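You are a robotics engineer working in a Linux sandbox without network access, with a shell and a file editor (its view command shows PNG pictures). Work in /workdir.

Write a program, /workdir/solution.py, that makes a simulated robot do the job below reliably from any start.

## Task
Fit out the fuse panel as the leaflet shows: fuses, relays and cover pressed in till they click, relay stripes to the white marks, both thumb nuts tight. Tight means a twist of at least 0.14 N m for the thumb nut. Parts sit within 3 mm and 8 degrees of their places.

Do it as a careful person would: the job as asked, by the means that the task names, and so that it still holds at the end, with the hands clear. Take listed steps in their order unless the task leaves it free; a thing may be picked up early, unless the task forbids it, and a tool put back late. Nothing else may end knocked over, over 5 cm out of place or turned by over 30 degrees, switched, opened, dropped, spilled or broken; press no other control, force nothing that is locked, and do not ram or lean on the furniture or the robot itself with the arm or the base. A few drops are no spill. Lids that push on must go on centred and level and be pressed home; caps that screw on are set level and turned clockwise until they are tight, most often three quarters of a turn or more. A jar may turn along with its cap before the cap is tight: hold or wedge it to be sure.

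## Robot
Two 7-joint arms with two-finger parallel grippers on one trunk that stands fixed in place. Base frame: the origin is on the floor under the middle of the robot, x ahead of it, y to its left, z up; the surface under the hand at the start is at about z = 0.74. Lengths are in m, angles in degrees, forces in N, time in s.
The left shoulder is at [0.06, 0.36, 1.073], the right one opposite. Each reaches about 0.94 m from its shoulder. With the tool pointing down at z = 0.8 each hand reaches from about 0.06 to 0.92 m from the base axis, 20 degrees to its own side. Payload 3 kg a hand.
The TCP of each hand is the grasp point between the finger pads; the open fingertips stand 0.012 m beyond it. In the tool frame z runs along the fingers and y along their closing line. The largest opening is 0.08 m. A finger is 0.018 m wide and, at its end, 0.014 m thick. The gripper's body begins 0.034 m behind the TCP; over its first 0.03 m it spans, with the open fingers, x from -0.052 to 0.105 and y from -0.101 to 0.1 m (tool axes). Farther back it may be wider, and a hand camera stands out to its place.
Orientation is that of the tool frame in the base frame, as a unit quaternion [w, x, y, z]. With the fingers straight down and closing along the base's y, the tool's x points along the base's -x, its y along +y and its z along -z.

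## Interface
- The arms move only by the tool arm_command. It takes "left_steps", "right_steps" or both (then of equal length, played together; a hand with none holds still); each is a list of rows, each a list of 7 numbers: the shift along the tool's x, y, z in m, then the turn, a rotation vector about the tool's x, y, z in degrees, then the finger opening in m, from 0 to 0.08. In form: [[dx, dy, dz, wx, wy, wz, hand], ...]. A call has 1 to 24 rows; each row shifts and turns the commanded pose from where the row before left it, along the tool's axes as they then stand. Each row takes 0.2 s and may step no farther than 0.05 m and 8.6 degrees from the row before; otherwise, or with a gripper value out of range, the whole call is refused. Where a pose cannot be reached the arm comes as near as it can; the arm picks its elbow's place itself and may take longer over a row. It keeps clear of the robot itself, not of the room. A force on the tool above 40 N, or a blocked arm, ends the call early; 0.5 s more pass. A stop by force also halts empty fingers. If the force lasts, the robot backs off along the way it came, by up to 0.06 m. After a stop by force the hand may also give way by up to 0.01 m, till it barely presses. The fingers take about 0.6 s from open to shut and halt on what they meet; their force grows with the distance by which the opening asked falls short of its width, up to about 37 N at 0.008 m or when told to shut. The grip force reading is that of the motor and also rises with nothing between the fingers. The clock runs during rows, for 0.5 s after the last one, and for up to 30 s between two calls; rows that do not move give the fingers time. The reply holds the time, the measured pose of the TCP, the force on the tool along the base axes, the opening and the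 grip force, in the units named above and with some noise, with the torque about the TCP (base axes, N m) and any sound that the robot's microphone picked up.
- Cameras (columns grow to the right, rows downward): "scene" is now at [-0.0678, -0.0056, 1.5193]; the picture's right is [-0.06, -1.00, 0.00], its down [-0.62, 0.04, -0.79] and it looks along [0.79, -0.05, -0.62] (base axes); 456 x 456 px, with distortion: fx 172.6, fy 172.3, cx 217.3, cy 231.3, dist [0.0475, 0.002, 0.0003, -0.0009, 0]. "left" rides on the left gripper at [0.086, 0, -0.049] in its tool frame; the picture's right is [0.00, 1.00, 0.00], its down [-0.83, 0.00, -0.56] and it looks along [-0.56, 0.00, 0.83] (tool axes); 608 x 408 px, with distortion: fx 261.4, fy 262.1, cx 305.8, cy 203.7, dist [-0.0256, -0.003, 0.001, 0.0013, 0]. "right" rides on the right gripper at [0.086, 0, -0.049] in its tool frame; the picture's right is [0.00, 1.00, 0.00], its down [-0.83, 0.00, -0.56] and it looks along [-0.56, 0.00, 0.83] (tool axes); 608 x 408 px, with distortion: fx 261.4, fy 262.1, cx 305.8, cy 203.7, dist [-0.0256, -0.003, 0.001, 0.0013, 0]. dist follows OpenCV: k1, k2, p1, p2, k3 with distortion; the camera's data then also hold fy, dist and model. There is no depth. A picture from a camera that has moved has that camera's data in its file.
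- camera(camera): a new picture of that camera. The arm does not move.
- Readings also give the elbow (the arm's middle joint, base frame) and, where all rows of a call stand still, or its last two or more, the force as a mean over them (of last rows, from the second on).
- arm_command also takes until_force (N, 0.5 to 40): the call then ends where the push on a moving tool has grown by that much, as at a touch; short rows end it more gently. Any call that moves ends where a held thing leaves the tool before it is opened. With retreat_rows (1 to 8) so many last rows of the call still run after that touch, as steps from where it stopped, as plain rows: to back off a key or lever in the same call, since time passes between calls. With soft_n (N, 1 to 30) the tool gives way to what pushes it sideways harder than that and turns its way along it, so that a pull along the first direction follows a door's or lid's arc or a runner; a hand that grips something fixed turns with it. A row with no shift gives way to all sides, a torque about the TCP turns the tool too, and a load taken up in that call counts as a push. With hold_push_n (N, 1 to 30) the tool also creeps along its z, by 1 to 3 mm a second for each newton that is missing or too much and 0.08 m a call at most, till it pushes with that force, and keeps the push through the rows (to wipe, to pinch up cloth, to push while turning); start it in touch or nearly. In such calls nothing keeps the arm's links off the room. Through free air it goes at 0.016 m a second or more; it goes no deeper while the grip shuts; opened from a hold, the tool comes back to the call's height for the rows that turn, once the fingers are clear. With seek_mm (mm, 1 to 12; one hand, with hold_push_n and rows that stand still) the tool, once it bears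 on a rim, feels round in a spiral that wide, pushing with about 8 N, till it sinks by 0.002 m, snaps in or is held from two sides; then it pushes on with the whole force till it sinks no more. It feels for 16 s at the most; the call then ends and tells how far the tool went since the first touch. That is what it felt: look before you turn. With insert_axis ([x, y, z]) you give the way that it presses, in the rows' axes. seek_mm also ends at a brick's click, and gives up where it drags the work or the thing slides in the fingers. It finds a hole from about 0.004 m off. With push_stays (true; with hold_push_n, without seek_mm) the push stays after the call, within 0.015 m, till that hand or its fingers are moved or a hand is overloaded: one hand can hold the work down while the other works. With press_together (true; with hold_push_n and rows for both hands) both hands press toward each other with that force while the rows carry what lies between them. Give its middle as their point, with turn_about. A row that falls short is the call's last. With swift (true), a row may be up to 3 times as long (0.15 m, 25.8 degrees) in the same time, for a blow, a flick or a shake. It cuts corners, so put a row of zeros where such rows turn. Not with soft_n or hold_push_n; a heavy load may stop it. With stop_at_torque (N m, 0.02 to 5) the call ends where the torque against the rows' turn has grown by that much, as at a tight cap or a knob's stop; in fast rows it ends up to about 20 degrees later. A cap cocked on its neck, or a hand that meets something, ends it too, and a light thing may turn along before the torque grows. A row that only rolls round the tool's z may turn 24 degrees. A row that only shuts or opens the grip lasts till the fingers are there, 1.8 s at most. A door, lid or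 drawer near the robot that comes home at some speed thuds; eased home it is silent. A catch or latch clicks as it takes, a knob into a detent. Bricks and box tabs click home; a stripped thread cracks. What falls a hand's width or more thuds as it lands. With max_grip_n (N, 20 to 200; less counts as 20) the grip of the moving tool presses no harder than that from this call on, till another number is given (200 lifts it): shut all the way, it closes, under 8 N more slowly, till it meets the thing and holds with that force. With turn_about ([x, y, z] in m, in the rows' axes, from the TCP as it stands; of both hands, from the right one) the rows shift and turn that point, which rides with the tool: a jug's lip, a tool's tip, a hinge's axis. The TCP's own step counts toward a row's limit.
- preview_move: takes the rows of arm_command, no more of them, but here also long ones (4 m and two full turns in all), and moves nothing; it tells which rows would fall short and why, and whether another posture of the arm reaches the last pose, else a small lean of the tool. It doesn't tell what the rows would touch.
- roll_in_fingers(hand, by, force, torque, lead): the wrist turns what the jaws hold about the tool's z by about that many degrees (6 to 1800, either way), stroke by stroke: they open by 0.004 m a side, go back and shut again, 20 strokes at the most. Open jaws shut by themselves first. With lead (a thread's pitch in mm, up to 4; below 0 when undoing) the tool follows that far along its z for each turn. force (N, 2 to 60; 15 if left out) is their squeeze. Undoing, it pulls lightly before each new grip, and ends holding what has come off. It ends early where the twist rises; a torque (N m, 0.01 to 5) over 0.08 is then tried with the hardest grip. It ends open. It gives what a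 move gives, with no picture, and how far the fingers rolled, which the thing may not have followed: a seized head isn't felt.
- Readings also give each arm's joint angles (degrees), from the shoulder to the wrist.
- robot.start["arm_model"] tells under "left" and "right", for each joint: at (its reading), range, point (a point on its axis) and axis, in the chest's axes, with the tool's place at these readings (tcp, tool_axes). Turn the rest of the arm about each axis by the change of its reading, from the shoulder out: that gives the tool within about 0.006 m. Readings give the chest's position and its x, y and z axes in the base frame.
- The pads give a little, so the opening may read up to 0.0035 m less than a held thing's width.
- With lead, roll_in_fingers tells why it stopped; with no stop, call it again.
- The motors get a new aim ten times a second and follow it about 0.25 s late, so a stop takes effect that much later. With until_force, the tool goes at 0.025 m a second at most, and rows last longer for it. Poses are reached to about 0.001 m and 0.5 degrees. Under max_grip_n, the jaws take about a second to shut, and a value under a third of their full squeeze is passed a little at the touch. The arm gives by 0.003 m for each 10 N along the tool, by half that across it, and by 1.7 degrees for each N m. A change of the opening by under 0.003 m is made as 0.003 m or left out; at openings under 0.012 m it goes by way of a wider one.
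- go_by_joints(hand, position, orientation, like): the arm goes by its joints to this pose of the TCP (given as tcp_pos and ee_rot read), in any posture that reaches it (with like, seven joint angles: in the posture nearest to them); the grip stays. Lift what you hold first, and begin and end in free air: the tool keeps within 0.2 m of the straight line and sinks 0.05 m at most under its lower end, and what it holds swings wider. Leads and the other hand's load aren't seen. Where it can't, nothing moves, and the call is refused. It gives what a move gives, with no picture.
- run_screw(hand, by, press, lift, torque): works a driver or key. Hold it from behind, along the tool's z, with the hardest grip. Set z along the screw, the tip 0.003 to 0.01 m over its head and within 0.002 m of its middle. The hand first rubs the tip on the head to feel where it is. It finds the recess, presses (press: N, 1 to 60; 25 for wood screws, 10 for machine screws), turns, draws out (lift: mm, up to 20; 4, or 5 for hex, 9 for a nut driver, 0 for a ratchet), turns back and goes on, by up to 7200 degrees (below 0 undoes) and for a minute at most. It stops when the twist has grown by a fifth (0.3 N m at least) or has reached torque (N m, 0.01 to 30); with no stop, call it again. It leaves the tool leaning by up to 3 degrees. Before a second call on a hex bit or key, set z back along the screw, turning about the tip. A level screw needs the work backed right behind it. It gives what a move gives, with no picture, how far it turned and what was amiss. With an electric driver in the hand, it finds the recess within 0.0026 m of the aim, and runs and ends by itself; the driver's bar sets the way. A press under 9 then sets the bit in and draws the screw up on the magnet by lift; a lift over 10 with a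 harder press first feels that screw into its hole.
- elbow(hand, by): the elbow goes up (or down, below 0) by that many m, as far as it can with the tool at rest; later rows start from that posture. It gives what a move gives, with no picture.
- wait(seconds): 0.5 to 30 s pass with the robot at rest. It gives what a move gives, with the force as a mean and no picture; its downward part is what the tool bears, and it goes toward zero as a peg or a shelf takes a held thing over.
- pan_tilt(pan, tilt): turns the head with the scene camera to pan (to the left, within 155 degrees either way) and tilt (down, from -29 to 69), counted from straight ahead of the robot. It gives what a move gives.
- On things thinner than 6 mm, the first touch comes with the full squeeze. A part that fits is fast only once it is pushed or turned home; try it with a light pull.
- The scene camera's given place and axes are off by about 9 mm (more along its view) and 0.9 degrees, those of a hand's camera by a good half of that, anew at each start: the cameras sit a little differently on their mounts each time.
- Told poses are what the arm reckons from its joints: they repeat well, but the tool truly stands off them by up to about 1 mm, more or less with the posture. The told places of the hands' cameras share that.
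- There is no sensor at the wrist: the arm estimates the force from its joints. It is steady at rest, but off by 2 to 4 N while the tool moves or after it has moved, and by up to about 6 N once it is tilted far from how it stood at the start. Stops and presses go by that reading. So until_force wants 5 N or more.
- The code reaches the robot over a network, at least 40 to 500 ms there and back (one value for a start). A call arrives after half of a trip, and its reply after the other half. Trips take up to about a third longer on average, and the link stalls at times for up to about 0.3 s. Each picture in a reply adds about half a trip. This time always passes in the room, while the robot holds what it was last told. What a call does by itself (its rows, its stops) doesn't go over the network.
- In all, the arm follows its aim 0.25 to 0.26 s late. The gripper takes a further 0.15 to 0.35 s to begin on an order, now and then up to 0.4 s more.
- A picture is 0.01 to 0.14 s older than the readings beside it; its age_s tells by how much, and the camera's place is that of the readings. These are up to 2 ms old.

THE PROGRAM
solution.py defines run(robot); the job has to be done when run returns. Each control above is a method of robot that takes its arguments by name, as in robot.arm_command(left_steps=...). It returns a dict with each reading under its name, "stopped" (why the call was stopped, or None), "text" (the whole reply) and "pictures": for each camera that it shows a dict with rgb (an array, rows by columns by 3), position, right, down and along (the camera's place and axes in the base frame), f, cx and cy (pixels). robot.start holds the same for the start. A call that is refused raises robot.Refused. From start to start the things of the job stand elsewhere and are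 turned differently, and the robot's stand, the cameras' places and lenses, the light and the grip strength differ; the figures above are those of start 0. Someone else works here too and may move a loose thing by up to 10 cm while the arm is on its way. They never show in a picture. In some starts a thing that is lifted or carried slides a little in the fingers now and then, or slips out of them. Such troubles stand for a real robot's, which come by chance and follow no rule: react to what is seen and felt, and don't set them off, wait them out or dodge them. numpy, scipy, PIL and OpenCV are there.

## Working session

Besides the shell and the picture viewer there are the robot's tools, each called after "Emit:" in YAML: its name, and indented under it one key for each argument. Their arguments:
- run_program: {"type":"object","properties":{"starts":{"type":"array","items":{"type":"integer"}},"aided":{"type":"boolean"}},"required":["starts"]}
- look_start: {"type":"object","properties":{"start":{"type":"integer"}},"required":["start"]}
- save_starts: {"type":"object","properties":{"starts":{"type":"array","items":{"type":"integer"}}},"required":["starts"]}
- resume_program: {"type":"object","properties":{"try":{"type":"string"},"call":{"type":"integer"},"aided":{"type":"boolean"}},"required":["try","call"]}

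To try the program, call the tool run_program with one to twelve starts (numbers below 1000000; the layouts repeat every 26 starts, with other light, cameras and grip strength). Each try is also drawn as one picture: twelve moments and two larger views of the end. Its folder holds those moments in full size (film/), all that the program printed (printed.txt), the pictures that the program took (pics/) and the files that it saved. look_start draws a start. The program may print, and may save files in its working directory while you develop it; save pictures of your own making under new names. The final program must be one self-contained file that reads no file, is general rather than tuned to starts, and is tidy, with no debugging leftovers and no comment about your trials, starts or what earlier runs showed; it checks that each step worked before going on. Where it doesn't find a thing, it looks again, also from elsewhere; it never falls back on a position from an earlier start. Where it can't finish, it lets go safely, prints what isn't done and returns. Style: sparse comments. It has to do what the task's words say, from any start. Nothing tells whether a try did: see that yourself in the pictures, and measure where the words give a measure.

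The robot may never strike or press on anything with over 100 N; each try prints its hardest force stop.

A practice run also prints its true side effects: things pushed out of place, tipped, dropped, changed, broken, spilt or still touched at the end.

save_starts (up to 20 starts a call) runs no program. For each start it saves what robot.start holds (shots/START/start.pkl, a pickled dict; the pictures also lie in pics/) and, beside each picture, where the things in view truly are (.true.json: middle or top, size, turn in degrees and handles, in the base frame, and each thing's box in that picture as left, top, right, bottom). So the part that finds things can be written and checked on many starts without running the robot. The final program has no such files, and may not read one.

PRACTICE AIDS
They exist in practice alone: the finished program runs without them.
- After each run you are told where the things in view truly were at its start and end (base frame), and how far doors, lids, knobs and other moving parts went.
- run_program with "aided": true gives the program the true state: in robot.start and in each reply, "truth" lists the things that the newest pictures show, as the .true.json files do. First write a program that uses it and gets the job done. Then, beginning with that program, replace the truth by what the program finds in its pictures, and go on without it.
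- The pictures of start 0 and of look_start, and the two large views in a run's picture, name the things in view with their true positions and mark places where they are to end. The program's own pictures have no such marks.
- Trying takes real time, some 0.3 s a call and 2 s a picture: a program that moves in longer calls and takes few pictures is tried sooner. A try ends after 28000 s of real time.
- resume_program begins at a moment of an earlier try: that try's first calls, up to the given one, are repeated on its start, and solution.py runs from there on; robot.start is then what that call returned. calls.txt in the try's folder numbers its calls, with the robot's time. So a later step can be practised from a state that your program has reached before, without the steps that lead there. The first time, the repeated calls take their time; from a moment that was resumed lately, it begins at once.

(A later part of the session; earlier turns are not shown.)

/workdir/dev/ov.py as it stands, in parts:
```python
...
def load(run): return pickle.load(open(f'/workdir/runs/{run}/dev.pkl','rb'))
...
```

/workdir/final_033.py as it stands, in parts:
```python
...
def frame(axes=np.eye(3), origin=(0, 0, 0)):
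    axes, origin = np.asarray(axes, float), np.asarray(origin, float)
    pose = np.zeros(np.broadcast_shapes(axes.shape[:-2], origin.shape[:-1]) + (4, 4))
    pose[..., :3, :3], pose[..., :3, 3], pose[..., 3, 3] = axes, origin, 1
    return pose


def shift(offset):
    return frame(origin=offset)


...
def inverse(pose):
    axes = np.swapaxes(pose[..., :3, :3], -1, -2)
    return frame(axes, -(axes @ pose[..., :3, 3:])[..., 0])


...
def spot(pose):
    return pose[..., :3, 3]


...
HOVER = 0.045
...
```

```bash
cd /workdir && cat src/e_find.py; sed -n 78,112p src/f_plan.py
```

```text
# ---------------------------------------------------------------- finding parts

CUBE = frame(Rotation.create_group('O').as_matrix())
LYING, ON_EDGE, UPRIGHT = turn(Y, 90), turn(X, 90), turn(X, 180)
LEVEL = np.array([0.01, 0.01, 0.004, 4, 4, 25])
RESTING = np.array([0.01, 0.01, 0.0003, 0.2, 0.2, 25])
FREE = np.array([0.01, 0.01, 0.01, 20, 20, 25])
STEADY = np.array([0.0005, 0.0003, 0.0005, 0.3, 0.5, 0.3])
SLIDING = np.array([0.005, 0.0003, 0.004, 0.4, 10, 0.4])
DOUBTFUL, LIKELY, SURE = 0.25, 0.4, 0.65


class Kind:
    """A sort of part.

    rests, yaws: the ways it can lie. twins: turns that leave its body looking alike.
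    alike: turns that leave it fitting. downs: its axes that may point down when it is put aside.
    grips: frames with y along a line that the jaws can close on, and the half size of what they meet.
    """

    def __init__(self, name, shape, rests, yaws, twins, alike, downs, grips):
        self.name, self.family, self.shape = name, name.split()[-1], shape
        self.twins, self.alike = np.reshape(twins, (-1, 4, 4)), np.reshape(alike, (-1, 4, 4))
        self.downs, self.grips = np.array(downs), [(face, np.array(half)) for face, half in grips]
        self.body = Shape(shape.pieces[0], pitch=10 if self.family == 'cover' else 5)
        self.paint, self.half = shape.pieces[0].paint.split()[-1], shape.pieces[0].half
        self.rests = np.array([turn(Z, yaw) @ rest for rest in rests for yaw in yaws])
        self.off_centre = -0.022 if self.family == 'cover' else 0  # keeps its end in the camera's view
        self.usual = {'fuse': 1.15, 'relay': 0.7, 'nut': 0.75}.get(self.family, 0.55)
        self.height = -carry(rests[0], shape.corners)[:, 2].min()


def plug_grips(shape):
    x, y, z = shape.pieces[0].half
    return [(np.eye(4), (x, y, z)), (turn(Z, 90), (y, x, z)), (ON_EDGE, (x, z, y))]


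def fuse(colour):
    shape = fuse_shape('shaded ' + colour if 'shaded ' + colour in PAINTS else colour)
    return Kind(colour + ' fuse', shape, [LYING, ON_EDGE, UPRIGHT], range(0, 180, 30), turn(X, [0, 90, 180, 270]),
                turn(Z, [0, 180]), [X, -X],
                plug_grips(shape) + [(shift(5.9 * MM * Z) @ ON_EDGE, (0.0022, 0.0169, 0.0077))])


def relay(colour):
    shape = relay_shape('glossy black' if colour == 'black' else colour)
    kind = Kind(colour + ' relay', shape, [LYING, turn(Y, 65), turn(Y, 115)], np.arange(0, 180, 22.5), CUBE,
                np.eye(4), [X, -X, Y, -Y], plug_grips(shape))
    if colour == 'black':  # among dark things only its blades and stripe give it away
        shape.areas[shape.face_owner > 0] *= 3
        kind.body, kind.usual, kind.rests = shape, 1.0, np.vstack([kind.rests, turn(Z, 180) @ kind.rests])
    return kind


FUSES = {colour: fuse(colour) for colour in ('green', 'yellow', 'orange', 'blue', 'red')}
RELAYS = {colour: relay(colour) for colour in ('black', 'blue', 'brown')}
THUMB_NUT = Kind('thumb nut', NUT, [UPRIGHT, LYING], range(0, 360, 30), turn(X, [0, 180]),
                 turn(Z, np.arange(0, 360, 20)), [Z],
                 [(turn(Z, yaw), (0.006, 0.0102, 0.0045)) for yaw in range(0, 180, 20)]
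                 + [(shift(2 * MM * Z) @ ON_EDGE, (0.006, 0.0065, 0.006))])
THUMB_NUT.body = NUT
MAIN_LINK = Kind('copper link', LINK, [UPRIGHT], [0], np.eye(4), turn(Z, [0, 180]), [Z],
                 [(np.eye(4), LINK.pieces[0].half)])
FUSE_COVER = Kind('fuse cover', COVER, [UPRIGHT], [0], np.eye(4), turn(Z, [0, 180]), [Z],
                  [(np.eye(4), COVER.pieces[0].half)])


class Part:
    """A part on the table; or, with the width that it is gripped by, in the frame of the tool that holds it."""

    def __init__(self, kind, pose, merit=0.0, width=0.0):
        self.kind, self.pose, self.merit, self.width = kind, pose, merit, width

    @property
    def boxes(self):
        return self.kind.shape.boxes.at(self.pose)

    def clashes(self, boxes):
        """Whether its core reaches into the boxes."""
        return boxes.clearance(carry(self.pose, grid(*[[-0.6, 0, 0.6]] * 3) * self.kind.half)).min() < -MM


def best_views(views, point, screens, count=4):
    ring = point + grid([-0.008, 0.008], [-0.008, 0.008], [0.003])
    worth = [view.sees(ring, screens).mean() ** 2 * unit(spot(view.pose) - point)[2] / view.grain(point)
             for view in views]
    return [views[i] for i in np.argsort(worth)[::-1][:count] if worth[i] > 0.25 * max(worth)]


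def focus(views, kind, paint, point, floor, screens):
    """The point near this one at which the paint gathers in all the views."""
    points = grid(point[0] + span(0.015, 0.003), point[1] + span(0.015, 0.003),
                  np.arange(floor + kind.height, max(floor + kind.height + 0.031, point[2] + 0.006), 0.003))
    ball = grid(*[span(0.0081, 0.004)] * 2, [0])
    ball = ball[length(ball) < 0.01]
    agreement = -2 * (points[:, 2] - floor) - 0.5 * ramp(screens.clearance(points) / kind.half.min(), 0.8, 0)
    for view in views:
        cloud = points[:, None] + 1.4 * ball @ view.pose[:3, :3].T
        agreement += view.paint(paint, cloud).mean(1) / len(views)
    return points[agreement.argmax()]


def laid_flat(poses, shape, floor):
    """The poses tipped onto their lowest face and set on the floor."""
    axes = poses[np.arange(len(poses)), :3, np.abs(poses[:, 2, :3]).argmax(1)]
    lean = np.cross(axes * np.sign(axes[:, 2:]), Z)
    poses = frame((spin(unit(lean) * np.arcsin(length(lean))[:, None]) @ poses)[:, :3, :3], spot(poses))
    return shift((floor - carry(poses, shape.corners)[..., 2].min(1))[:, None] * Z) @ poses


def refine(views, kind, poses, slack, screens, floor):
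    """Fit the body, then choose between the turns that leave it looking alike and fit the whole."""
    def fitted(shape, poses, reaches, count):
        if slack is RESTING:
            poses = laid_flat(poses, shape, floor)
        poses = poses[np.argsort(-rate(views, shape, poses, screens))[:count]]
        poses = align(views, shape, poses, slack, np.array(reaches) * MM, screens, floor=floor)
        merits = rate(views, shape, poses, screens)
        return Part(kind, poses[merits.argmax()], merits.max() / kind.usual)

    return fitted(kind.shape, fitted(kind.body, poses, [5, 4, 3, 2, 1.5], 6).pose @ kind.twins, [3, 2, 1.5, 1], 5)


def identify(views, kind, guess, floor, screens):
    """The part of this kind that best explains the views near the guessed pose."""
    screens = screens.near(spot(guess), 0.12)
    views = best_views(views, spot(guess), screens)
    if not views:
        return Part(kind, guess, -1)
    if kind.family in ('link', 'cover'):
        poses = shift(grid([-4, 0, 4], [-4, 0, 4], [0]) * MM) @ guess
    else:
        paints = {kind.paint, kind.shape.paints[0]}
        centres = [focus(views, kind, paint, spot(guess), floor, screens) for paint in paints]
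        poses = np.vstack([*shift(np.unique(centres, axis=0))[:, None] @ kind.rests, guess[None]])
    poses = align(views, kind.body, poses, LEVEL, np.array([6, 5, 4]) * MM, screens, floor=floor)
    poses = poses[np.argsort(-rate(views, kind.body, poses, screens))[:6]]
    flat = refine(views, kind, poses, RESTING, screens, floor)
    leaning = refine(views, kind, poses, FREE, screens, floor)
    propped = screens.clearance(carry(leaning.pose, kind.shape.points)).min() < 3 * MM
    leaning.merit -= 0.08 if propped else 0.22
    return max(flat, leaning, key=lambda part: part.merit)


def follow(view, part, screens, handicap):
    """The part as one more view shows it, at the height it is known to have; None if it has left its place."""
    shape, screens = part.kind.shape, screens.near(spot(part.pose), 0.12)
    pose = align([view], shape, part.pose, [0.002, 0.002, 0.0003, 1, 1, 2], np.array([2.5, 2, 1.5, 1]) * MM, screens)
    merit = rate([view], shape, pose, screens)[0] / part.kind.usual + handicap
    shown = view.sees(carry(part.pose, shape.face_points), screens).mean()
    return Part(part.kind, pose[0], merit) if merit > 0.3 * part.merit * shown - 0.05 else None


def find_held(view, load, trust):
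    """The load's pose in the tool's frame; it counts as having slid if that fits the view better by the trust."""
    def fitted(poses, slack, reaches):
        return align([view], shape, poses, slack, np.array(reaches) * MM, axes=view.tool)

    shape, expected = load.kind.shape, view.tool @ load.pose
    slid = view.tool @ shift(grid([-5, 0, 5], [0], [-4, 0, 4]) * MM) @ load.pose
    slid = fitted(slid, SLIDING, [3, 2.5, 2, 1.5])
    slid = slid[np.argsort(-rate([view], shape, slid))[:2]]
    if load.kind.family == 'relay':
        slid = np.vstack([slid[0] @ CUBE, slid[1] @ turn(Z, [0, 90, 180, 270])])
    poses = np.vstack([fitted(expected, STEADY, [2.5, 2, 1.5, 1, 0.7]), fitted(slid, SLIDING, [1.5, 1, 0.7, 0.7])])
    merits = rate([view], shape, poses) / load.kind.usual
    merits[1:] -= trust + 0.008 * np.minimum(degrees_from(poses[1:, :3, 2] @ expected[:3, 2]), 15)
    return Part(load.kind, inverse(view.tool) @ poses[merits.argmax()], merits.max(), load.width)


def brightness(views, points):
    seen = np.array([view.frames(points) for view in views])
    light = np.array([view.sample(view.hsv(), points)[..., 2] for view in views])
    return ((light * seen).sum(0) + 0.07) / (seen.sum(0) + 0.1)


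def find_leaflet(views, panel):
    """By its two dark drawings, then by where its print lies still between the views."""
    patches = [grid([0], np.r_[-178:-90:20], [30, 45, 60]), grid([0], np.r_[-35:50:20], [30, 45, 60]),
               np.vstack([grid([0], [-198, -78, -62, 72], [25, 45, 65]), grid([0], np.r_[-180:50:40], [9])])]
    poses = panel @ shift(grid(0.23 + span(0.1, 0.007), span(0.3, 0.007), [0]))
    levels = [brightness(views, carry(poses @ SLOPE, patch * MM)).mean(1) for patch in patches]
    steps = grid(span(0.018, 0.002), [0], span(8, 1))
    poses = poses[(levels[2] - np.maximum(*levels[:2])).argmax()] @ shift(steps * X) @ turn(Z, steps[:, 2])
    points = carry(poses @ SLOPE, grid([0], np.r_[-195:195:5], np.r_[15:150:6]) * MM)
    prints = np.array([view.sample(view.rgb[..., 1] - cv2.blur(view.rgb[..., 1], (15, 15)), points)
                       * view.frames(points) for view in views])
    pose = poses[((prints.sum(0) ** 2).sum(1) / (prints ** 2).sum((0, 2))).argmax()]
    spots = grid([0], np.r_[-202:74:2], np.r_[15:80:3]) * MM
    ink = ramp(brightness(views, carry(pose @ SLOPE, spots)), 0.6, 0.4) + 1e-9
    return pose @ shift(np.clip(ink @ spots[:, 1] / ink.sum() + 0.0685, -0.008, 0.008) * Y)


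class Bench:
    """What is known of the things on the table."""

    def __init__(self, panel, table):
        self.panel, self.table = panel, table
        self.stands, self.rest, self.leaflet = Boxes(), Boxes(), Boxes()
        self.loose, self.fitted = [], []

    def supports(self):
        return sum((part.boxes for part in self.fitted), (PANEL.boxes + LOOM).at(self.panel) + self.stands)

    def fixtures(self):
        return Boxes() if self.panel is None else self.supports() + self.leaflet

    def obstacles(self, without=None):
        return sum((part.boxes for part in self.loose if part is not without), self.fixtures())

    def floor(self, point):
        """Height of the table, or of the top of the panel or link rest if the point is well over that."""
        ledges = boxes_of(PANEL.pieces[:2]).at(self.panel) + self.rest
        over = (np.abs(carry(ledges.back, point)) < ledges.halves[:, 0] - 0.004)[:, :2].all(1)
        return (spot(ledges.poses)[over, 2] + ledges.halves[over, 0, 2]).max(initial=self.table)

    def raised(self, part):
        return self.floor(spot(part.pose)) > self.table

    def handicap(self, part):
        """The merit that a black or clear part loses by lying on the dark panel."""
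        return self.raised(part) * {'black': 0.2, 'glass': 0.6 * bool(self.fitted)}.get(part.kind.paint, 0)

    def identify(self, views, kind, guess):
        fixtures = self.fixtures()
        part = identify(views, kind, guess, self.floor(spot(guess)), fixtures)
        centre, solids = spot(part.pose), boxes_of([PANEL.pieces[0], PANEL.pieces[-1]]).at(self.panel)
        afloat = centre[2] > self.table + 0.03 and self.supports().clearance(centre) > 0.03
        buried = kind is not FUSE_COVER and (fixtures.clearance(centre) < -2 * MM
                                             or any(part.clashes(other.boxes) for other in self.fitted))
        if (afloat or buried or part.clashes(self.stands)
                or (solids + self.leaflet).clearance(spot(part.boxes.poses)).min() < -2.5 * MM):
            part.merit = -1
        if kind.family == 'fuse' and (kind.paint != 'red' or LOOM.at(self.panel).clearance(centre) > 0.012):
            part.merit /= 0.65 + 0.35 * ramp(abs(part.pose[2, 0]), 0.2, 0.7)  # on its edge or end it shows less
        part.merit += self.handicap(part)
        if boxes_of([p for p in PANEL.pieces if p.paint == kind.paint]).at(self.panel).clearance(centre) < 0.012:
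            part.merit -= 0.45
        return part

    def find_stands(self, views):
        overhead, self.stands = Overhead(views, self.table), Boxes()
        self.leaflet = LEAFLET.at(find_leaflet(views, self.panel))
        for shape in (FUSE_RACK, RELAY_RACK, LINK_REST):
            pose, _ = overhead.locate(shape.pieces[:1], 0, range(-90, 90, 5), self.fixtures())
            pose = align(best_views(views, spot(pose) + 0.02 * Z, Boxes()), shape, pose,
                         [0.01, 0.01, 1e-4, 0.01, 0.01, 5], np.array([6, 4, 2, 2]) * MM)[0]
            self.stands += shape.boxes.at(pose)
        self.rest = LINK_REST.boxes.at(pose)

    def search(self, views, overhead, kind, count, fixtures):
        """Whatever might be a part of this kind."""
        parts = []
        if kind is FUSE_COVER:
            for height in (0.025, 0.025, 0.06):
                guess = overhead.locate(COVER.pieces, height - 0.02, range(-90, 90, 5), fixtures)[0]
                parts.append(self.identify(views, kind, guess @ shift(0.015 * Z) @ UPRIGHT))
                fixtures += COVER.boxes.at(guess)
            return parts
        if kind is MAIN_LINK:
            guesses = [overhead.locate(LINK.pieces[:1], height, range(-90, 90, 8), rim=0.007)[0]
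                       for height in (0.0155, 0.0015, 0.031)]
        else:
            decoys = sum(part.kind.paint == kind.paint for part in self.fitted)
            levels = [(0.008, 4), (0.028, 2), (0.048, 1 + decoys)] + [(0.064, decoys)] * bool(self.fitted)
            guesses = [shift(point) for height, spare in levels
                       for point in overhead.blobs(kind.paint, height, fixtures)[:count + spare]]
        for guess in guesses:
            if all(length((spot(guess) - spot(part.pose))[:2]) > 0.02 for part in parts if part.merit > 0.7):
                parts.append(self.identify(views, kind, guess @ UPRIGHT))
        return parts

    def take_stock(self, views, wanted):
        """Find the wanted parts afresh; where two are seen in one place, the surer one counts."""
        overhead, fixtures = Overhead(views, self.table, self.leaflet), self.fixtures()
        found = [part for kind, count in collections.Counter(wanted).items()
                 for part in self.search(views, overhead, kind, count, fixtures)]
        found += [Part(part.kind, part.pose, min(part.merit, LIKELY)) for part in self.loose]
        self.loose = []
        for part in sorted(found, key=lambda part: -part.merit):
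            if part.merit > DOUBTFUL and not any(part.clashes(other.boxes) for other in self.loose):
                if part.merit > SURE or len(self.of_kind(part.kind)) < wanted.count(part.kind):
                    self.loose.append(part)

    def known(self, part):
        return any(part.clashes(other.boxes) for other in self.loose if other.merit > SURE)

    def forget(self, part):
        self.loose = [other for other in self.loose if other is not part]

    def of_kind(self, kind):
        return [part for part in self.loose if part.kind is kind]


def pad_areas(tools, target, half):
    """In mm2, how much of the box's faces the worse-placed pad meets."""
    margins = half - np.abs(carry(inverse(target) @ tools[:, None], PAD + np.reshape([1, -1], (2, 1, 1)) * half[1] * Y))
    return 3 * (ramp(margins[..., 0], -MM, MM) * ramp(margins[..., 2], -MM, MM)).sum(2).min(1)


def end_on(held):
    """Whether a pad bears on the end that goes in; blades can bite into it and cling."""
    return np.abs(held[..., 1, 2]) > 0.5


def squared(held, face):
    """The part's pose in the tool's frame once the jaws have centred it."""
    target = held @ face
    line = target[:3, 1] * np.sign(target[1, 1])
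    return frame((spin(np.cross(line, Y)) @ target)[:3, :3], spot(target) * [1, 0, 1]) @ inverse(face)


def best_lean(kind, held):
    """For loads: how far they are left from lying properly, in degrees, and the lean of the tool for that."""
    misfit = degrees_from(-((LEANS[:, None] @ held)[..., 2, :3] @ kind.downs.T).min(-1))
    return misfit.min(0), LEANS[misfit.argmin(0)]


def handover(load, margin=0.0):
    """The taking hand's pose in the giving hand's frame, to hold the load by its head; None if it can't."""
    kind, axis = load.kind, load.pose[:3, 2]
    angle = degrees_from(axis[2])
    if angle < 84 or abs(axis[1]) > 0.15 or (axis[0] < 0 and angle < 170) or kind is MAIN_LINK:
        return None
    across = unit(np.cross(axis, Y))
    head = frame(np.c_[across, np.cross(axis, across), axis], spot(load.pose) - kind.half[2] * axis)
    if kind is THUMB_NUT:
```

```bash
cd /workdir && sed -n 770,882p runs/033_start137/calls.txt | awk '{printf "%s:%s:%s  ", $1,$2,substr($4,1,6)} NR%8==0{print ""}'; echo; ls runs/033_start137/pics | awk -F_ '$1>=780 && $1<=990' | grep png | tr '\n' ' '; cat runs/033_start137/pics/867_left.json; cat dev/log.py; cat dev/build.sh
```

```text
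770:1468.6:arm_co  771:1468.9:camera  772:1470.5:arm_co  773:1472.9:arm_co  774:1475.9:arm_co  775:1477.6:arm_co  776:1478.8:arm_co  777:1480.1:arm_co  
778:1483.6:go_by_  779:1487.7:go_by_  780:1488.9:arm_co  781:1489.8:arm_co  782:1490.0:camera  783:1493.4:go_by_  784:1494.3:arm_co  785:1494.4:camera  
786:1497.4:go_by_  787:1498.3:arm_co  788:1498.4:camera  789:1502.6:go_by_  790:1503.5:arm_co  791:1503.6:camera  792:1508.7:go_by_  793:1510.6:arm_co  
794:1511.5:arm_co  795:1511.6:camera  796:1513.2:arm_co  797:1515.3:arm_co  798:1516.2:arm_co  799:1518.2:arm_co  800:1519.7:arm_co  801:1521.2:arm_co  
802:1524.8:go_by_  803:1528.8:go_by_  804:1529.9:arm_co  805:1530.8:arm_co  806:1530.9:camera  807:1534.4:go_by_  808:1535.2:arm_co  809:1535.4:camera  
810:1538.4:go_by_  811:1539.2:arm_co  812:1539.4:camera  813:1543.6:go_by_  814:1544.4:arm_co  815:1544.6:camera  816:1576.3:go_by_  817:1579.5:arm_co  
818:1581.5:arm_co  819:1583.4:arm_co  820:1584.3:arm_co  821:1586.3:arm_co  822:1587.5:arm_co  823:1589.3:go_by_  824:1590.8:arm_co  825:1591.7:arm_co  
826:1591.8:camera  827:1596.0:go_by_  828:1596.9:arm_co  829:1597.0:camera  830:1622.6:go_by_  831:1626.6:arm_co  832:1629.5:arm_co  833:1630.3:arm_co  
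834:1630.5:camera  835:1632.1:arm_co  836:1634.1:arm_co  837:1635.0:arm_co  838:1636.9:arm_co  839:1638.4:arm_co  840:1639.5:arm_co  841:1641.0:arm_co  
842:1645.9:go_by_  843:1649.4:go_by_  844:1652.8:arm_co  845:1655.1:arm_co  846:1656.6:arm_co  847:1657.9:arm_co  848:1659.3:arm_co  849:1662.2:go_by_  
850:1664.2:go_by_  851:1665.5:arm_co  852:1666.4:arm_co  853:1666.5:camera  854:1670.4:go_by_  855:1671.2:arm_co  856:1671.4:camera  857:1675.6:go_by_  
858:1678.2:go_by_  859:1679.0:arm_co  860:1679.9:arm_co  861:1680.1:camera  862:1681.6:arm_co  863:1683.7:arm_co  864:1684.5:arm_co  865:1686.3:arm_co  
866:1687.8:arm_co  867:1689.0:arm_co  868:1693.7:go_by_  869:1694.6:arm_co  870:1694.8:camera  871:1696.2:arm_co  872:1700.1:go_by_  873:1702.9:arm_co  
874:1704.5:arm_co  875:1706.1:arm_co  876:1707.4:arm_co  877:1709.4:arm_co  878:1713.1:go_by_  879:1714.0:arm_co  880:1714.1:camera  881:1717.3:go_by_  
882:1720.0:arm_co  
782_left.png 785_left.png 788_left.png 801_left.png 804_left.png 816_left.png 820_left.png 823_left.png 826_left.png 831_left.png 842_left.png 845_left.png 848_left.png 852_left.png 856_left.png 867_left.png 870_left.png 873_left.png 876_left.png 888_left.png 891_left.png 896_left.png 917_right.png 921_right.png 926_left.png 935_left.png 945_right.png 949_right.png 960_left.png 963_left.png 967_left.png 977_left.png 987_right.png {"position": [0.7752, 0.1911, 0.9521], "right": [0.8658, 0.5004, -0.0053], "down": [0.4164, -0.7146, 0.562], "along": [0.2775, -0.4888, -0.8271], "f": 261.4, "cx": 305.8, "cy": 203.7, "fy": 262.1, "dist": [-0.0256, -0.003, 0.001, 0.0013, 0], "model": "radial", "age_s": 0.052}

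# ---- development logging (never part of the final program)
import pickle as _pickle, time as _time, traceback as _tb
class _Logged:
    def __init__(s, robot):
        s._r = robot; s.start = robot.start; s.Refused = robot.Refused; s.calls = []; s.n = 0; s.t = 0
        s.f = open('trace.txt', 'w'); s.t0 = _time.time()
        _pickle.dump(robot.start, open('start.pkl', 'wb'))
    def note(s, *a):
        print(f'[{len(s.calls)}]', *a, file=s.f, flush=True)
    def __getattr__(s, name):
        def call(**k):
            try:
                r = getattr(s._r, name)(**k)
            except s.Refused as e:
                s.note('REFUSED', name, str(e)[:300]); raise
            rec = {a: b for a, b in r.items() if a != 'pictures'}
            rec['call'] = name; rec['args'] = k
            if name == 'camera':
                p = dict(r['pictures'][k['camera']]); p.pop('rgb'); rec['picture'] = p; rec['n'] = s.n
                _pickle.dump(r['pictures'][k['camera']], open(f'p{s.n:03d}.pkl', 'wb'))
                s.calls.append(rec); s.note('  picture', s.n, k['camera']); s.n += 1
            else:
                h = k.get('hand') or ('left' if 'left_steps' in k else 'right')
                txt = ' | '.join(l for l in r['text'].split('\n') if not l.startswith(('left_', 'right_', 'chest', 'head', 'time_s', 'left joints', 'right joints', 'stops so far')))
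                rows = k.get(h + '_steps', [])
                opt = {a: b for a, b in k.items() if not a.endswith('_steps') and a not in ('hand', 'position', 'orientation', 'like')}
                s.calls.append(rec)
                s.note(' ', name[:6], h[0], len(rows), rows[-1][6] if rows else '', opt or '', 't', r.get('time_s'), r.get(h + '_tcp_pos'), 'F', r.get(h + '_force'), 'Mz', r.get(h + '_moment', [0] * 3)[2], 'w', r.get(h + '_grip_width'),
                       'q', [round(v) for v in r.get(h + '_joint angles', [])], ('like ' + str([round(v) for v in k['like']])) if 'like' in k else '', txt.replace('the commanded pose now lies on the row','').replace('the force on the tool changed by as much as was asked','FORCE')[:200])
            return r
        return call
_run = run
def run(robot):
    global _LOG
    _LOG = _Logged(robot)
    try:
        _hooks(_LOG) if '_hooks' in globals() else None
        _run(_LOG)
        _LOG.finish() if '_hooks' in globals() else None
    except Exception:
        _LOG.note(_tb.format_exc()); print(_tb.format_exc()[-900:]); _LOG.dump() if '_hooks' in globals() else None
    finally:
        _LOG.note('real', round(_time.time() - _LOG.t0), 'cpu', round(_time.process_time()))
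        _pickle.dump(_LOG.calls, open('calls.pkl', 'wb')); _LOG.f.close()
cd /workdir; (cat src/*.py; echo "_SUBSET = ${1:-range(16)}"; cat dev/hooks.py dev/log.py) > solution.py; python3 -m pyflakes solution.py 2>/dev/null | head; python3 -c "import solution"
```

```bash
cd /workdir && cat dev/py; cat dev/hooks.py; cat > dev/t14.py <<'EOF'
import sys,json,glob,numpy as np
sys.path.insert(0,'/workdir')
import final_033 as S
from final_033 import *
run='033_start137'
mount=frame(np.c_[[0,1,0],[-.8268,0,-.5625],[-.5625,0,.8268]],[.086,0,-.049])
for n in (831,842,845,848,852,856,867,870,873,876,888,891,896,917,921,926,935,945,949):
    f=glob.glob(f'/workdir/runs/{run}/pics/{n}_*.json')[0]; j=json.load(open(f))
    cam=frame(np.c_[j['right'],j['down'],j['along']],j['position']); tool=cam@inverse(mount)
    print(n,f[-10:-5],spot(tool).round(3),'x',tool[:3,0].round(2),'z',tool[:3,2].round(2), 'goal',spot(tool@shift(HOVER*Z)).round(3))
EOF
dev/py dev/t14.py; ls shots | tr '\n' ' '; python3 -c "
import json,glob
for f in glob.glob('shots/7/pics/*scene*.true.json'):
    d=json.load(open(f)); 
    for t in (d if isinstance(d,list) else d['things']): print(t['name'],t.get('centre'),t.get('yaw'))
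"
```

```text
#!/bin/sh
PYTHONPATH=/workdir/dev:$PYTHONPATH exec python3 "$@"

def _hooks(log):
    import functools, sys
    g = globals(); log.views = []; log.events = []
    def fmt(v):
        if isinstance(v, Part):
            p = v.pose; return f"<{v.kind.name} m{v.merit:.2f} {np.round(spot(p)*1e3,1).tolist()} z{np.round(p[:3,2],2).tolist()} x{np.round(p[:3,0],2).tolist()} w{v.width*1e3:.1f}>"
        if isinstance(v, Grasp): return f"G(s{v.score:.1f} {v.arm.side} {fmt(v.tool)} open{v.opening*1e3:.0f} {fmt(v.load)})"
        if isinstance(v, Arm): return v.side
        if isinstance(v, (Seat, Kind)): return v.name
        if isinstance(v, np.ndarray) and v.shape == (4, 4): return f"T({np.round(spot(v)*1e3,1).tolist()} yaw{heading(-v[:3,0]):.0f} tilt{degrees_from(-v[2,2]):.0f})"
        if isinstance(v, np.ndarray) and v.size == 3: return str(np.round(v*1e3,2).tolist())
        if isinstance(v, (float, np.floating)): return f'{v:.4f}'
        if isinstance(v, (bool, np.bool_, int, str, type(None))): return str(v)
        return ''
    def wrap(owner, name, enter=False):
        f = owner[name] if isinstance(owner, dict) else owner.__dict__[name]
        static = isinstance(f, staticmethod); f = f.__func__ if static else f
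        def w(*a, **k):
            args = ' '.join(filter(None, map(fmt, a)))
            if enter: log.note('>>', name, args)
            n = log.n; t = _time.process_time()
            try: r = f(*a, **k)
            except Setback as e:
                if not hasattr(e, 'seen'):
                    e.seen = 1; log.note('!! SETBACK in', name, args, ':', e); log.events.append(f"{log.job.todo[0].name if log.job.todo else ''}@{len(log.calls)} {name}: {e}")
                raise
            if not enter or r is not None: log.note('<<', name, '' if enter else args, '=', fmt(r))
            if name in ('find_held', 'follow') and r is not None: log.views.append((name, a[0].n, a[0].pose, a[0].opening, r.kind.name, a[0].tool @ r.pose if name == 'find_held' else r.pose, r.merit, a[1].pose))
            if name == 'inspect' and r is not None:
                for v in log.last[-2:]: log.views.append((name, v.n, v.pose, v.opening, r.kind.name, r.pose, r.merit, a[1].pose))
            if name == 'survey' and log.job.surveys == 1: SEATS[:] = [SEATS[i] for i in _SUBSET]; log.job.todo = list(SEATS)
            if name in ('survey', 'fit'): dump()
            if name == 'survey': log.note('   stock', *[fmt(p) + '\n' for p in log.job.bench.loose])
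            if name in ('lay_down','drag'): log.events.append(name[:4])
            if name == 'survey' and log.job.surveys > 1: log.events.append('survey')
            return r
        if isinstance(owner, dict): owner[name] = w
        else: setattr(owner, name, staticmethod(w) if static else w)
    def dump():
        j = log.job; b = j.bench
        log.states.append(dict(call=len(log.calls), panel=b.panel, stands=(b.stands.poses, b.stands.halves), leaflet=(b.leaflet.poses, b.leaflet.halves), loose=[(p.kind.name, p.pose, p.merit) for p in b.loose], todo=len(j.todo), fitted=[(p.kind.name, p.pose) for p in b.fitted], mounts={a.side: (a.camera.told, a.camera.mount, a.camera.tint) for a in j.arms}))
        _pickle.dump((log.states, log.views), open('dev.pkl', 'wb'))
    log.states = []; log.last = []; log.dump = dump
    for n in 'survey inspect drag pick lay_down hand_over press_in lay_link screw_down screw_on recheck stand_over fit put_aside stand_down prod'.split(): wrap(Job, n, True)
    for n in ('find_held', 'follow', 'panel_offset', 'calibrate'): wrap(g, n)
    wrap(Bench, 'identify') if 0 else None
    grasp = Planner.grasp
    def grasp2(s, part, seat=None, failed=None):
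        r = grasp(s, part, seat, failed or ())
        if failed is not None: log.note('   grasp', fmt(r))
        return r
    Planner.grasp = grasp2
    look = Arm.look
    def look2(s):
        v = look(s); v.n = log.n - 1; log.last = log.last[-2:] + [v]; return v
    Arm.look = look2
    init = Job.__init__
    def init2(s, robot): log.job = s; init(s, robot)
    Job.__init__ = init2
    def finish():
        j = log.job; dump(); print('EV', '; '.join(e for e in log.events if not ('_dropped' in g and 'slipped' in e and '_in: ' in e))[:700])
        if j.bench.panel is not None:
            a = j.arms[1]
            for d, yaw, pitch in ((0.2, 0, 0), (0.2, 110, -15)):
                j.bring(a, aimed(a, carry(j.bench.panel, [.03, -.03, .04]), d + .03, yaw, pitch)); a.grip(.08); a.look()
            j.park(a)
    log.finish = finish
831 _left [0.83  0.07  0.798] x [-0.94  0.23 -0.26] z [ 0.25 -0.07 -0.97] goal [0.841 0.067 0.754]
842 _left [0.819 0.122 0.903] x [-0.5   0.86 -0.  ] z [ 0.  0. -1.] goal [0.82  0.122 0.858]
845 _left [0.77  0.028 0.888] x [-0.85 -0.49 -0.21] z [ 0.18  0.11 -0.98] goal [0.778 0.033 0.844]
848 _left [0.816 0.084 0.836] x [-0.85  0.49 -0.21] z [ 0.18 -0.1  -0.98] goal [0.824 0.079 0.792]
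852 _left [0.824 0.065 0.839] x [ 0.93 -0.    0.38] z [ 0.38  0.   -0.93] goal [0.841 0.065 0.798]
856 _left [0.812 0.061 0.795] x [0.83 0.13 0.55] z [ 0.55  0.06 -0.84] goal [0.837 0.064 0.757]
867 _left [0.818 0.117 0.903] x [-0.5   0.87  0.  ] z [-0. -0. -1.] goal [0.818 0.116 0.858]
870 _left [0.768 0.022 0.888] x [-0.85 -0.49 -0.21] z [ 0.18  0.11 -0.98] goal [0.777 0.026 0.844]
873 _left [0.817 0.082 0.836] x [-0.85  0.49 -0.2 ] z [ 0.18 -0.1  -0.98] goal [0.825 0.077 0.792]
876 _left [0.825 0.063 0.84 ] x [ 0.93 -0.    0.37] z [ 0.37 -0.   -0.93] goal [0.842 0.063 0.798]
888 _left [0.804 0.056 0.839] x [ 0.93 -0.    0.37] z [ 0.37 -0.   -0.93] goal [0.821 0.056 0.798]
891 _left [0.796 0.076 0.836] x [-0.85  0.49 -0.21] z [ 0.18 -0.1  -0.98] goal [0.804 0.071 0.792]
896 _left [0.815 0.068 0.795] x [ 0.79 -0.29  0.54] z [ 0.54 -0.11 -0.84] goal [0.839 0.063 0.758]
917 right [ 0.447 -0.072  0.85 ] x [-0.87 -0.5   0.  ] z [-0. -0. -1.] goal [ 0.447 -0.073  0.805]
921 right [ 0.467 -0.076  0.85 ] x [ 0.86 -0.5  -0.  ] z [-0. -0. -1.] goal [ 0.467 -0.076  0.805]
926 _left [ 0.445 -0.067  0.799] x [-0.86  0.5   0.  ] z [-0.  0. -1.] goal [ 0.445 -0.067  0.754]
935 _left [0.48  0.001 0.868] x [-0.01  0.71 -0.71] z [-0.   -0.71 -0.71] goal [ 0.48  -0.031  0.837]
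945 right [ 0.48  -0.025  0.878] x [-0.01 -0.61 -0.8 ] z [-0.01  0.8  -0.61] goal [0.48  0.011 0.851]
949 right [ 0.628 -0.008  0.827] x [-0.01 -0.99 -0.14] z [-0.    0.14 -0.99] goal [ 0.628 -0.002  0.783]
0 1 10 11 12 13 14 15 16 17 18 19 2 20 21 22 23 24 25 26 27 3 4 5 6 7 8 9 copper link [0.577, -0.276, 0.755] 3.0
green fuse [0.827, 0.072, 0.744] -108.0
yellow fuse [0.751, 0.156, 0.744] -2.0
orange fuse [0.656, 0.173, 0.746] -78.0
yellow fuse [0.488, 0.224, 0.744] 71.0
blue fuse [0.542, 0.038, 0.744] -103.0
green fuse [0.424, 0.066, 0.744] 110.0
red fuse [0.777, 0.389, 0.744] 131.0
yellow fuse [0.788, -0.024, 0.75] -5.0
black relay [0.801, -0.152, 0.753] -54.0
blue relay [0.846, -0.267, 0.753] -132.0
black relay [0.471, -0.072, 0.753] -171.0
brown relay [0.702, -0.381, 0.753] -94.0
thumb nut [0.541, -0.381, 0.746] 30.0
thumb nut [0.504, -0.026, 0.746] -172.0
fuse cover [0.93, 0.301, 0.76] -169.0
```

```bash
cd /workdir && python3 -c "
import json,glob
for f in glob.glob('shots/7/pics/*scene*.true.json'):
    d=json.load(open(f)); print(d if not isinstance(d,list) else d[0])
" | cut -c1-600; dev/py dev/slot.py 033_start137 0.629 0.103 0.785 640 1100 0.035; ls runs/033_start137/film; grep -n "snap\|pop" runs/025_start7/trace.txt | head -20 | cut -c1-220
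```

```text
{'time_s': 0.0, 'things': [{'name': 'copper link', 'centre': [0.577, -0.276, 0.755], 'size': [0.02, 0.076, 0.003], 'yaw': 3.0, 'tilt': 0, 'foot_top_z': [0.754, 0.757], 'box': [257, 222, 274, 227]}, {'name': 'green fuse', 'centre': [0.827, 0.072, 0.744], 'size': [0.009, 0.029, 0.034], 'yaw': -108.0, 'tilt': 88, 'foot_top_z': [0.739, 0.749], 'box': [187, 193, 195, 198]}, {'name': 'yellow fuse', 'centre': [0.751, 0.156, 0.744], 'size': [0.009, 0.029, 0.034], 'yaw': -2.0, 'tilt': 88, 'foot_top_z': [0.739, 0.749], 'box': [171, 205, 178, 210]}, {'name': 'orange fuse', 'centre': [0.656, 0.173, 0.746]
16
00_0s.png
01_48s.png
02_145s.png
03_228s.png
04_361s.png
05_559s.png
06_863s.png
07_1068s.png
08_1354s.png
09_1670s.png
10_2177s.png
11_2637s.png
145:[103]   arm_co l 14 0.0 {'until_force': 24} t 194.1 [0.7083, 0.1033, 0.8004] F [2.5, -1.4, 0.2] Mz 0.0 w 0.0254 q [18, 46, 3, 93, 8, 39, -76]  heard: snap | stopped in row 12 (left hand): FORCE; 's line, as far along
203:[145]   arm_co l 14 0.0 {'until_force': 24} t 265.3 [0.7085, 0.0533, 0.7994] F [4.7, -2.1, 1.6] Mz -0.23 w 0.0254 q [19, 49, 6, 87, 4, 41, -70]  heard: snap | stopped in row 11 (left hand): FORCE; 's line, as far alo
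262:[187]   arm_co l 14 0.0 {'until_force': 24} t 336.3 [0.7082, 0.0029, 0.8004] F [4.7, -1.8, 0.7] Mz -0.14 w 0.0254 q [24, 52, 6, 81, 3, 43, -65]  heard: snap | stopped in row 12 (left hand): FORCE; 's line, as far alo
367:[263]   arm_co r 14 0.0 {'until_force': 24} t 466.1 [0.7078, -0.0461, 0.799] F [4.3, 6.2, -1.1] Mz 0.07 w 0.0254 q [20, 49, 6, 87, 4, 40, -70]  heard: snap | stopped in row 12 (right hand): FORCE; 's line, as far alo
424:[304]   arm_co r 14 0.0 {'until_force': 24} t 535.0 [0.6309, 0.1039, 0.797] F [0.3, 3.5, -0.3] Mz 0.3 w 0.0281 q [32, 51, 8, 84, 2, 39, -56]  heard: snap | stopped in row 14 (right hand): FORCE; 's line, as far along
482:[346]   arm_co r 14 0.0 {'until_force': 24} t 610.1 [0.6308, 0.0806, 0.7955] F [3.6, 3.5, -4.9] Mz 0.14 w 0.0286 q [34, 51, 4, 83, -5, 46, -50]  heard: snap | stopped in row 13 (right hand): FORCE; 's line, as far al
605:[435]   arm_co r 14 0.0 {'until_force': 24} t 771.5 [0.6309, 0.0596, 0.7986] F [0.0, 4.4, 0.5] Mz -0.1 w 0.0281 q [29, 47, 8, 92, 3, 35, -59]  heard: snap | stopped in row 13 (right hand): FORCE; 's line, as far alon
662:[476]   arm_co r 14 0.0 {'until_force': 24} t 838.6 [0.631, 0.0365, 0.799] F [0.1, 3.8, 0.7] Mz -0.01 w 0.0284 q [27, 45, 8, 96, 3, 34, -61]  heard: snap | stopped in row 11 (right hand): FORCE; 's line, as far along
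752:[540]   arm_co r 14 0.0 {'until_force': 24} t 947.2 [0.631, 0.0158, 0.797] F [1.0, 3.0, 1.2] Mz -0.08 w 0.0281 q [26, 44, 7, 99, 4, 33, -63]  heard: snap | stopped in row 11 (right hand): FORCE; 's line, as far along
933:[674]   arm_co l 14 0.0 {'until_force': 24} t 1250.1 [0.6307, -0.0084, 0.7968] F [3.7, -1.6, 1.0] Mz -0.08 w 0.0281 q [25, 43, 7, 99, 4, 34, -63]  heard: snap | stopped in row 11 (left hand): FORCE; 's line, as far a
989:[714]   arm_co r 14 0.0 {'until_force': 24} t 1316.3 [0.6308, -0.0301, 0.7966] F [1.2, 2.0, -0.4] Mz 0.2 w 0.0281 q [22, 40, 7, 104, 6, 31, -67]  heard: snap | stopped in row 14 (right hand): FORCE; 's line, as far a
1085:[783]   arm_co r 18 0.0 {'until_force': 34} t 1445.3 [0.6312, -0.053, 0.7959] F [-0.8, 1.9, -0.4] Mz -0.03 w 0.0284 q [21, 39, 6, 108, 8, 29, -70]  heard: snap | stopped in row 12 (right hand): the force on the tool
1517:[1150]   arm_co r 14 0.0 {'until_force': 24} t 2116.3 [0.6303, 0.0024, 0.7883] F [0.7, 0.1, 1.9] Mz -0.05 w 0.0454 q [28, 45, 5, 96, -5, 39, -55]  heard: snap | stopped in row 7 (right hand): FORCE; 's line, as far 
```

View /workdir/tmp/s.png

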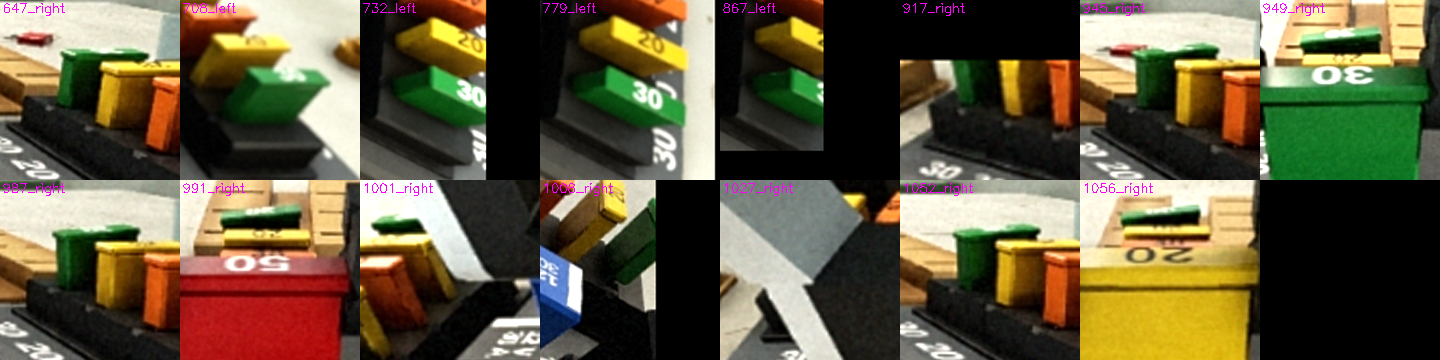

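```bash
cd /workdir && grep -H "go_by_ " runs/02*/trace.txt runs/03*/trace.txt | grep -i "stopped\|heard" | sed -E 's/ q \[[^]]*\]//; s/like \[[^]]*\]//' | cut -c1-330 | head -30; echo; grep -c "go_by_ " runs/025*/trace.txt; grep -h "go_by_ " runs/025_start7/trace.txt | head -5 | cut -c1-400; grep -h REFUSED runs/025_start7/trace.txt | head -5 | cut -c1-400
```

```text
runs/020_start17/trace.txt:[89]   go_by_ l 0   t 198.8 [0.6643, 0.0897, 0.8475] F [-1.6, -1.3, 2.1] Mz 0.05 w 0.0321  stopped (left hand): the held thing left the tool; the commanded pose is now the measured one
runs/021_start14/trace.txt:[951]   go_by_ r 0   t 1583.1 [0.4736, -0.2624, 0.8138] F [-0.8, 1.7, -1.1] Mz 0.01 w 0.0  stopped (right hand): the held thing left the tool; the commanded pose is now the measured one
runs/021_start17/trace.txt:[501]   go_by_ r 0   t 1012.8 [0.5024, 0.021, 0.8386] F [0.6, 1.1, 1.4] Mz -0.13 w 0.0  stopped (right hand): the held thing left the tool; the commanded pose is now the measured one
runs/021_start18/trace.txt:[234]   go_by_ r 0   t 388.1 [0.484, 0.0247, 0.8566] F [0.4, -0.9, -3.1] Mz 0.2 w 0.0  stopped (right hand): the held thing left the tool; the commanded pose is now the measured one
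runs/022_start13/trace.txt:[80]   go_by_ l 0   t 172.7 [0.5238, 0.0681, 0.81] F [0.9, 1.6, 0.4] Mz -0.05 w 0.0068  stopped (left hand): the held thing left the tool; the commanded pose is now the measured one
runs/022_start13/trace.txt:[415]   go_by_ l 0   t 675.7 [0.4485, 0.0327, 0.8349] F [0.7, -0.5, 1.0] Mz -0.1 w 0.0  stopped (left hand): the held thing left the tool; the commanded pose is now the measured one
runs/022_start13/trace.txt:[779]   go_by_ l 0   t 1187.1 [0.5283, 0.0016, 0.8759] F [3.9, 0.5, 1.0] Mz -0.23 w 0.0  heard: thud | stopped (left hand): the held thing left the tool; the commanded pose is now the measured one
runs/022_start2/trace.txt:[103]   go_by_ l 0   t 237.9 [0.4771, 0.0674, 0.8108] F [-0.7, -1.5, 0.9] Mz -0.14 w 0.0059  stopped (left hand): the held thing left the tool; the commanded pose is now the measured one
runs/022_start22/trace.txt:[72]   go_by_ l 0   t 134.7 [0.6636, 0.0346, 0.8775] F [0.1, 1.4, -1.0] Mz 0.0 w 0.0  stopped (left hand): the held thing left the tool; the commanded pose is now the measured one
runs/022_start22/trace.txt:[396]   go_by_ r 0   t 752.3 [0.461, -0.0445, 0.8298] F [-1.1, -1.0, 1.6] Mz 0.16 w 0.0  stopped (right hand): the held thing left the tool; the commanded pose is now the measured one
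runs/024_start10/trace.txt:[341]   go_by_ l 0   t 609.4 [0.5858, 0.2146, 0.8283] F [1.3, 0.0, 0.8] Mz -0.09 w 0.0  stopped (left hand): the held thing left the tool; the commanded pose is now the measured one
runs/024_start7/trace.txt:[1034]   go_by_ r 0   t 1804.5 [0.7591, -0.0054, 0.8241] F [-1.2, 3.3, 0.4] Mz -0.1 w 0.0  stopped (right hand): the held thing left the tool; the commanded pose is now the measured one
runs/025_start11/trace.txt:[105]   go_by_ r 0   t 211.9 [0.7788, -0.2855, 0.8781] F [0.4, 1.4, 1.5] Mz -0.03 w 0.0  heard: thud | stopped (right hand): the held thing left the tool; the commanded pose is now the measured one
runs/025_start13/trace.txt:[564]   go_by_ r 0   t 961.3 [0.477, 0.0004, 0.8701] F [1.2, -1.5, -0.7] Mz -0.02 w 0.0  heard: thud | stopped (right hand): the held thing left the tool; the commanded pose is now the measured one
runs/025_start13/trace.txt:[615]   go_by_ l 0   t 1052.1 [0.4642, 0.0064, 0.8349] F [3.0, 1.1, 2.4] Mz -0.36 w 0.0  stopped (left hand): the held thing left the tool; the commanded pose is now the measured one
runs/025_start5/trace.txt:[83]   go_by_ r 0   t 184.6 [0.5219, -0.0716, 0.8561] F [-1.0, 0.4, 0.2] Mz 0.19 w 0.0  stopped (right hand): the held thing left the tool; the commanded pose is now the measured one
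runs/028_start105/trace.txt:[140]   go_by_ l 0   t 272.7 [0.6781, -0.0239, 0.8259] F [-1.9, 2.0, 1.6] Mz -0.11 w 0.0  stopped (left hand): the held thing left the tool; the commanded pose is now the measured one
runs/028_start105/trace.txt:[324]   go_by_ l 0   t 630.3 [0.5763, 0.4408, 0.9153] F [0.5, -0.8, 1.5] Mz -0.15 w 0.0  heard: thud | stopped (left hand): the held thing left the tool; the commanded pose is now the measured one
runs/028_start105/trace.txt:[630]   go_by_ l 0   t 1170.0 [0.4595, 0.0076, 0.8274] F [0.1, 0.0, 2.4] Mz -0.06 w 0.0  stopped (left hand): the held thing left the tool; the commanded pose is now the measured one
runs/028_start114/trace.txt:[885]   go_by_ r 0   t 1663.3 [0.596, -0.049, 0.8448] F [3.7, 0.7, 0.9] Mz 0.19 w 0.0  stopped (right hand): the held thing left the tool; the commanded pose is now the measured one
runs/031_start106/trace.txt:[113]   go_by_ r 0   t 204.9 [0.4866, -0.2777, 0.8184] F [0.0, 2.3, 0.4] Mz -0.03 w 0.0  stopped (right hand): the held thing left the tool; the commanded pose is now the measured one
runs/031_start114/trace.txt:[595]   go_by_ r 0   t 972.5 [0.5429, -0.2512, 0.8094] F [2.8, 2.6, -0.2] Mz -0.02 w 0.0  stopped (right hand): the held thing left the tool; the commanded pose is now the measured one
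runs/032_start18/trace.txt:[293]   go_by_ l 0   t 431.2 [0.4865, -0.004, 0.8138] F [0.7, -0.4, -1.0] Mz -0.12 w 0.0  stopped (left hand): the held thing left the tool; the commanded pose is now the measured one

runs/025_start11/trace.txt:187
runs/025_start13/trace.txt:179
runs/025_start16/trace.txt:152
runs/025_start22/trace.txt:173
runs/025_start3/trace.txt:150
runs/025_start4/trace.txt:162
runs/025_start5/trace.txt:176
runs/025_start7/trace.txt:190
runs/025_start9/trace.txt:163
[3]   go_by_ r 0   t 3.7 [0.4195, -0.4205, 1.0205] F [-0.3, 1.5, 0.3] Mz 0.12 w 0.0799 q [-5, -29, -4, 156, -3, 54, -8] like [-5, -29, -4, 155, -2, 53, -7] 
[4]   go_by_ l 0   t 4.9 [0.5163, 0.1399, 1.0145] F [0.0, -2.0, -0.1] Mz -0.38 w 0.0799 q [17, 7, 6, 116, 7, 76, 20] like [20, 7, 3, 116, 8, 76, 20] 
[7]   go_by_ l 0   t 8.4 [0.5962, 0.4193, 1.0139] F [1.7, -1.9, 0.1] Mz -0.2 w 0.0799 q [1, 14, -7, 107, 0, 80, -6] like [-2, 14, -4, 107, -1, 80, -6] 
[10]   go_by_ l 0   t 12.8 [0.7601, 0.2648, 0.9857] F [0.7, 0.2, 2.1] Mz -0.03 w 0.0799 q [15, 37, -1, 78, -24, 73, -67] like [15, 37, -2, 79, -24, 72, -68] 
[13]   go_by_ l 0   t 17.1 [0.4202, 0.4201, 1.0204] F [1.0, -1.7, 0.3] Mz -0.05 w 0.0799 q [-5, -29, -5, 156, -3, 53, -7] like [-5, -29, -4, 155, -2, 53, -7] 
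[165] REFUSED go_by_joints it found no way there; nothing moved
[413] REFUSED go_by_joints it found no way there; nothing moved
[518] REFUSED go_by_joints it found no way there; nothing moved
[758] REFUSED go_by_joints it found no way there; nothing moved
```

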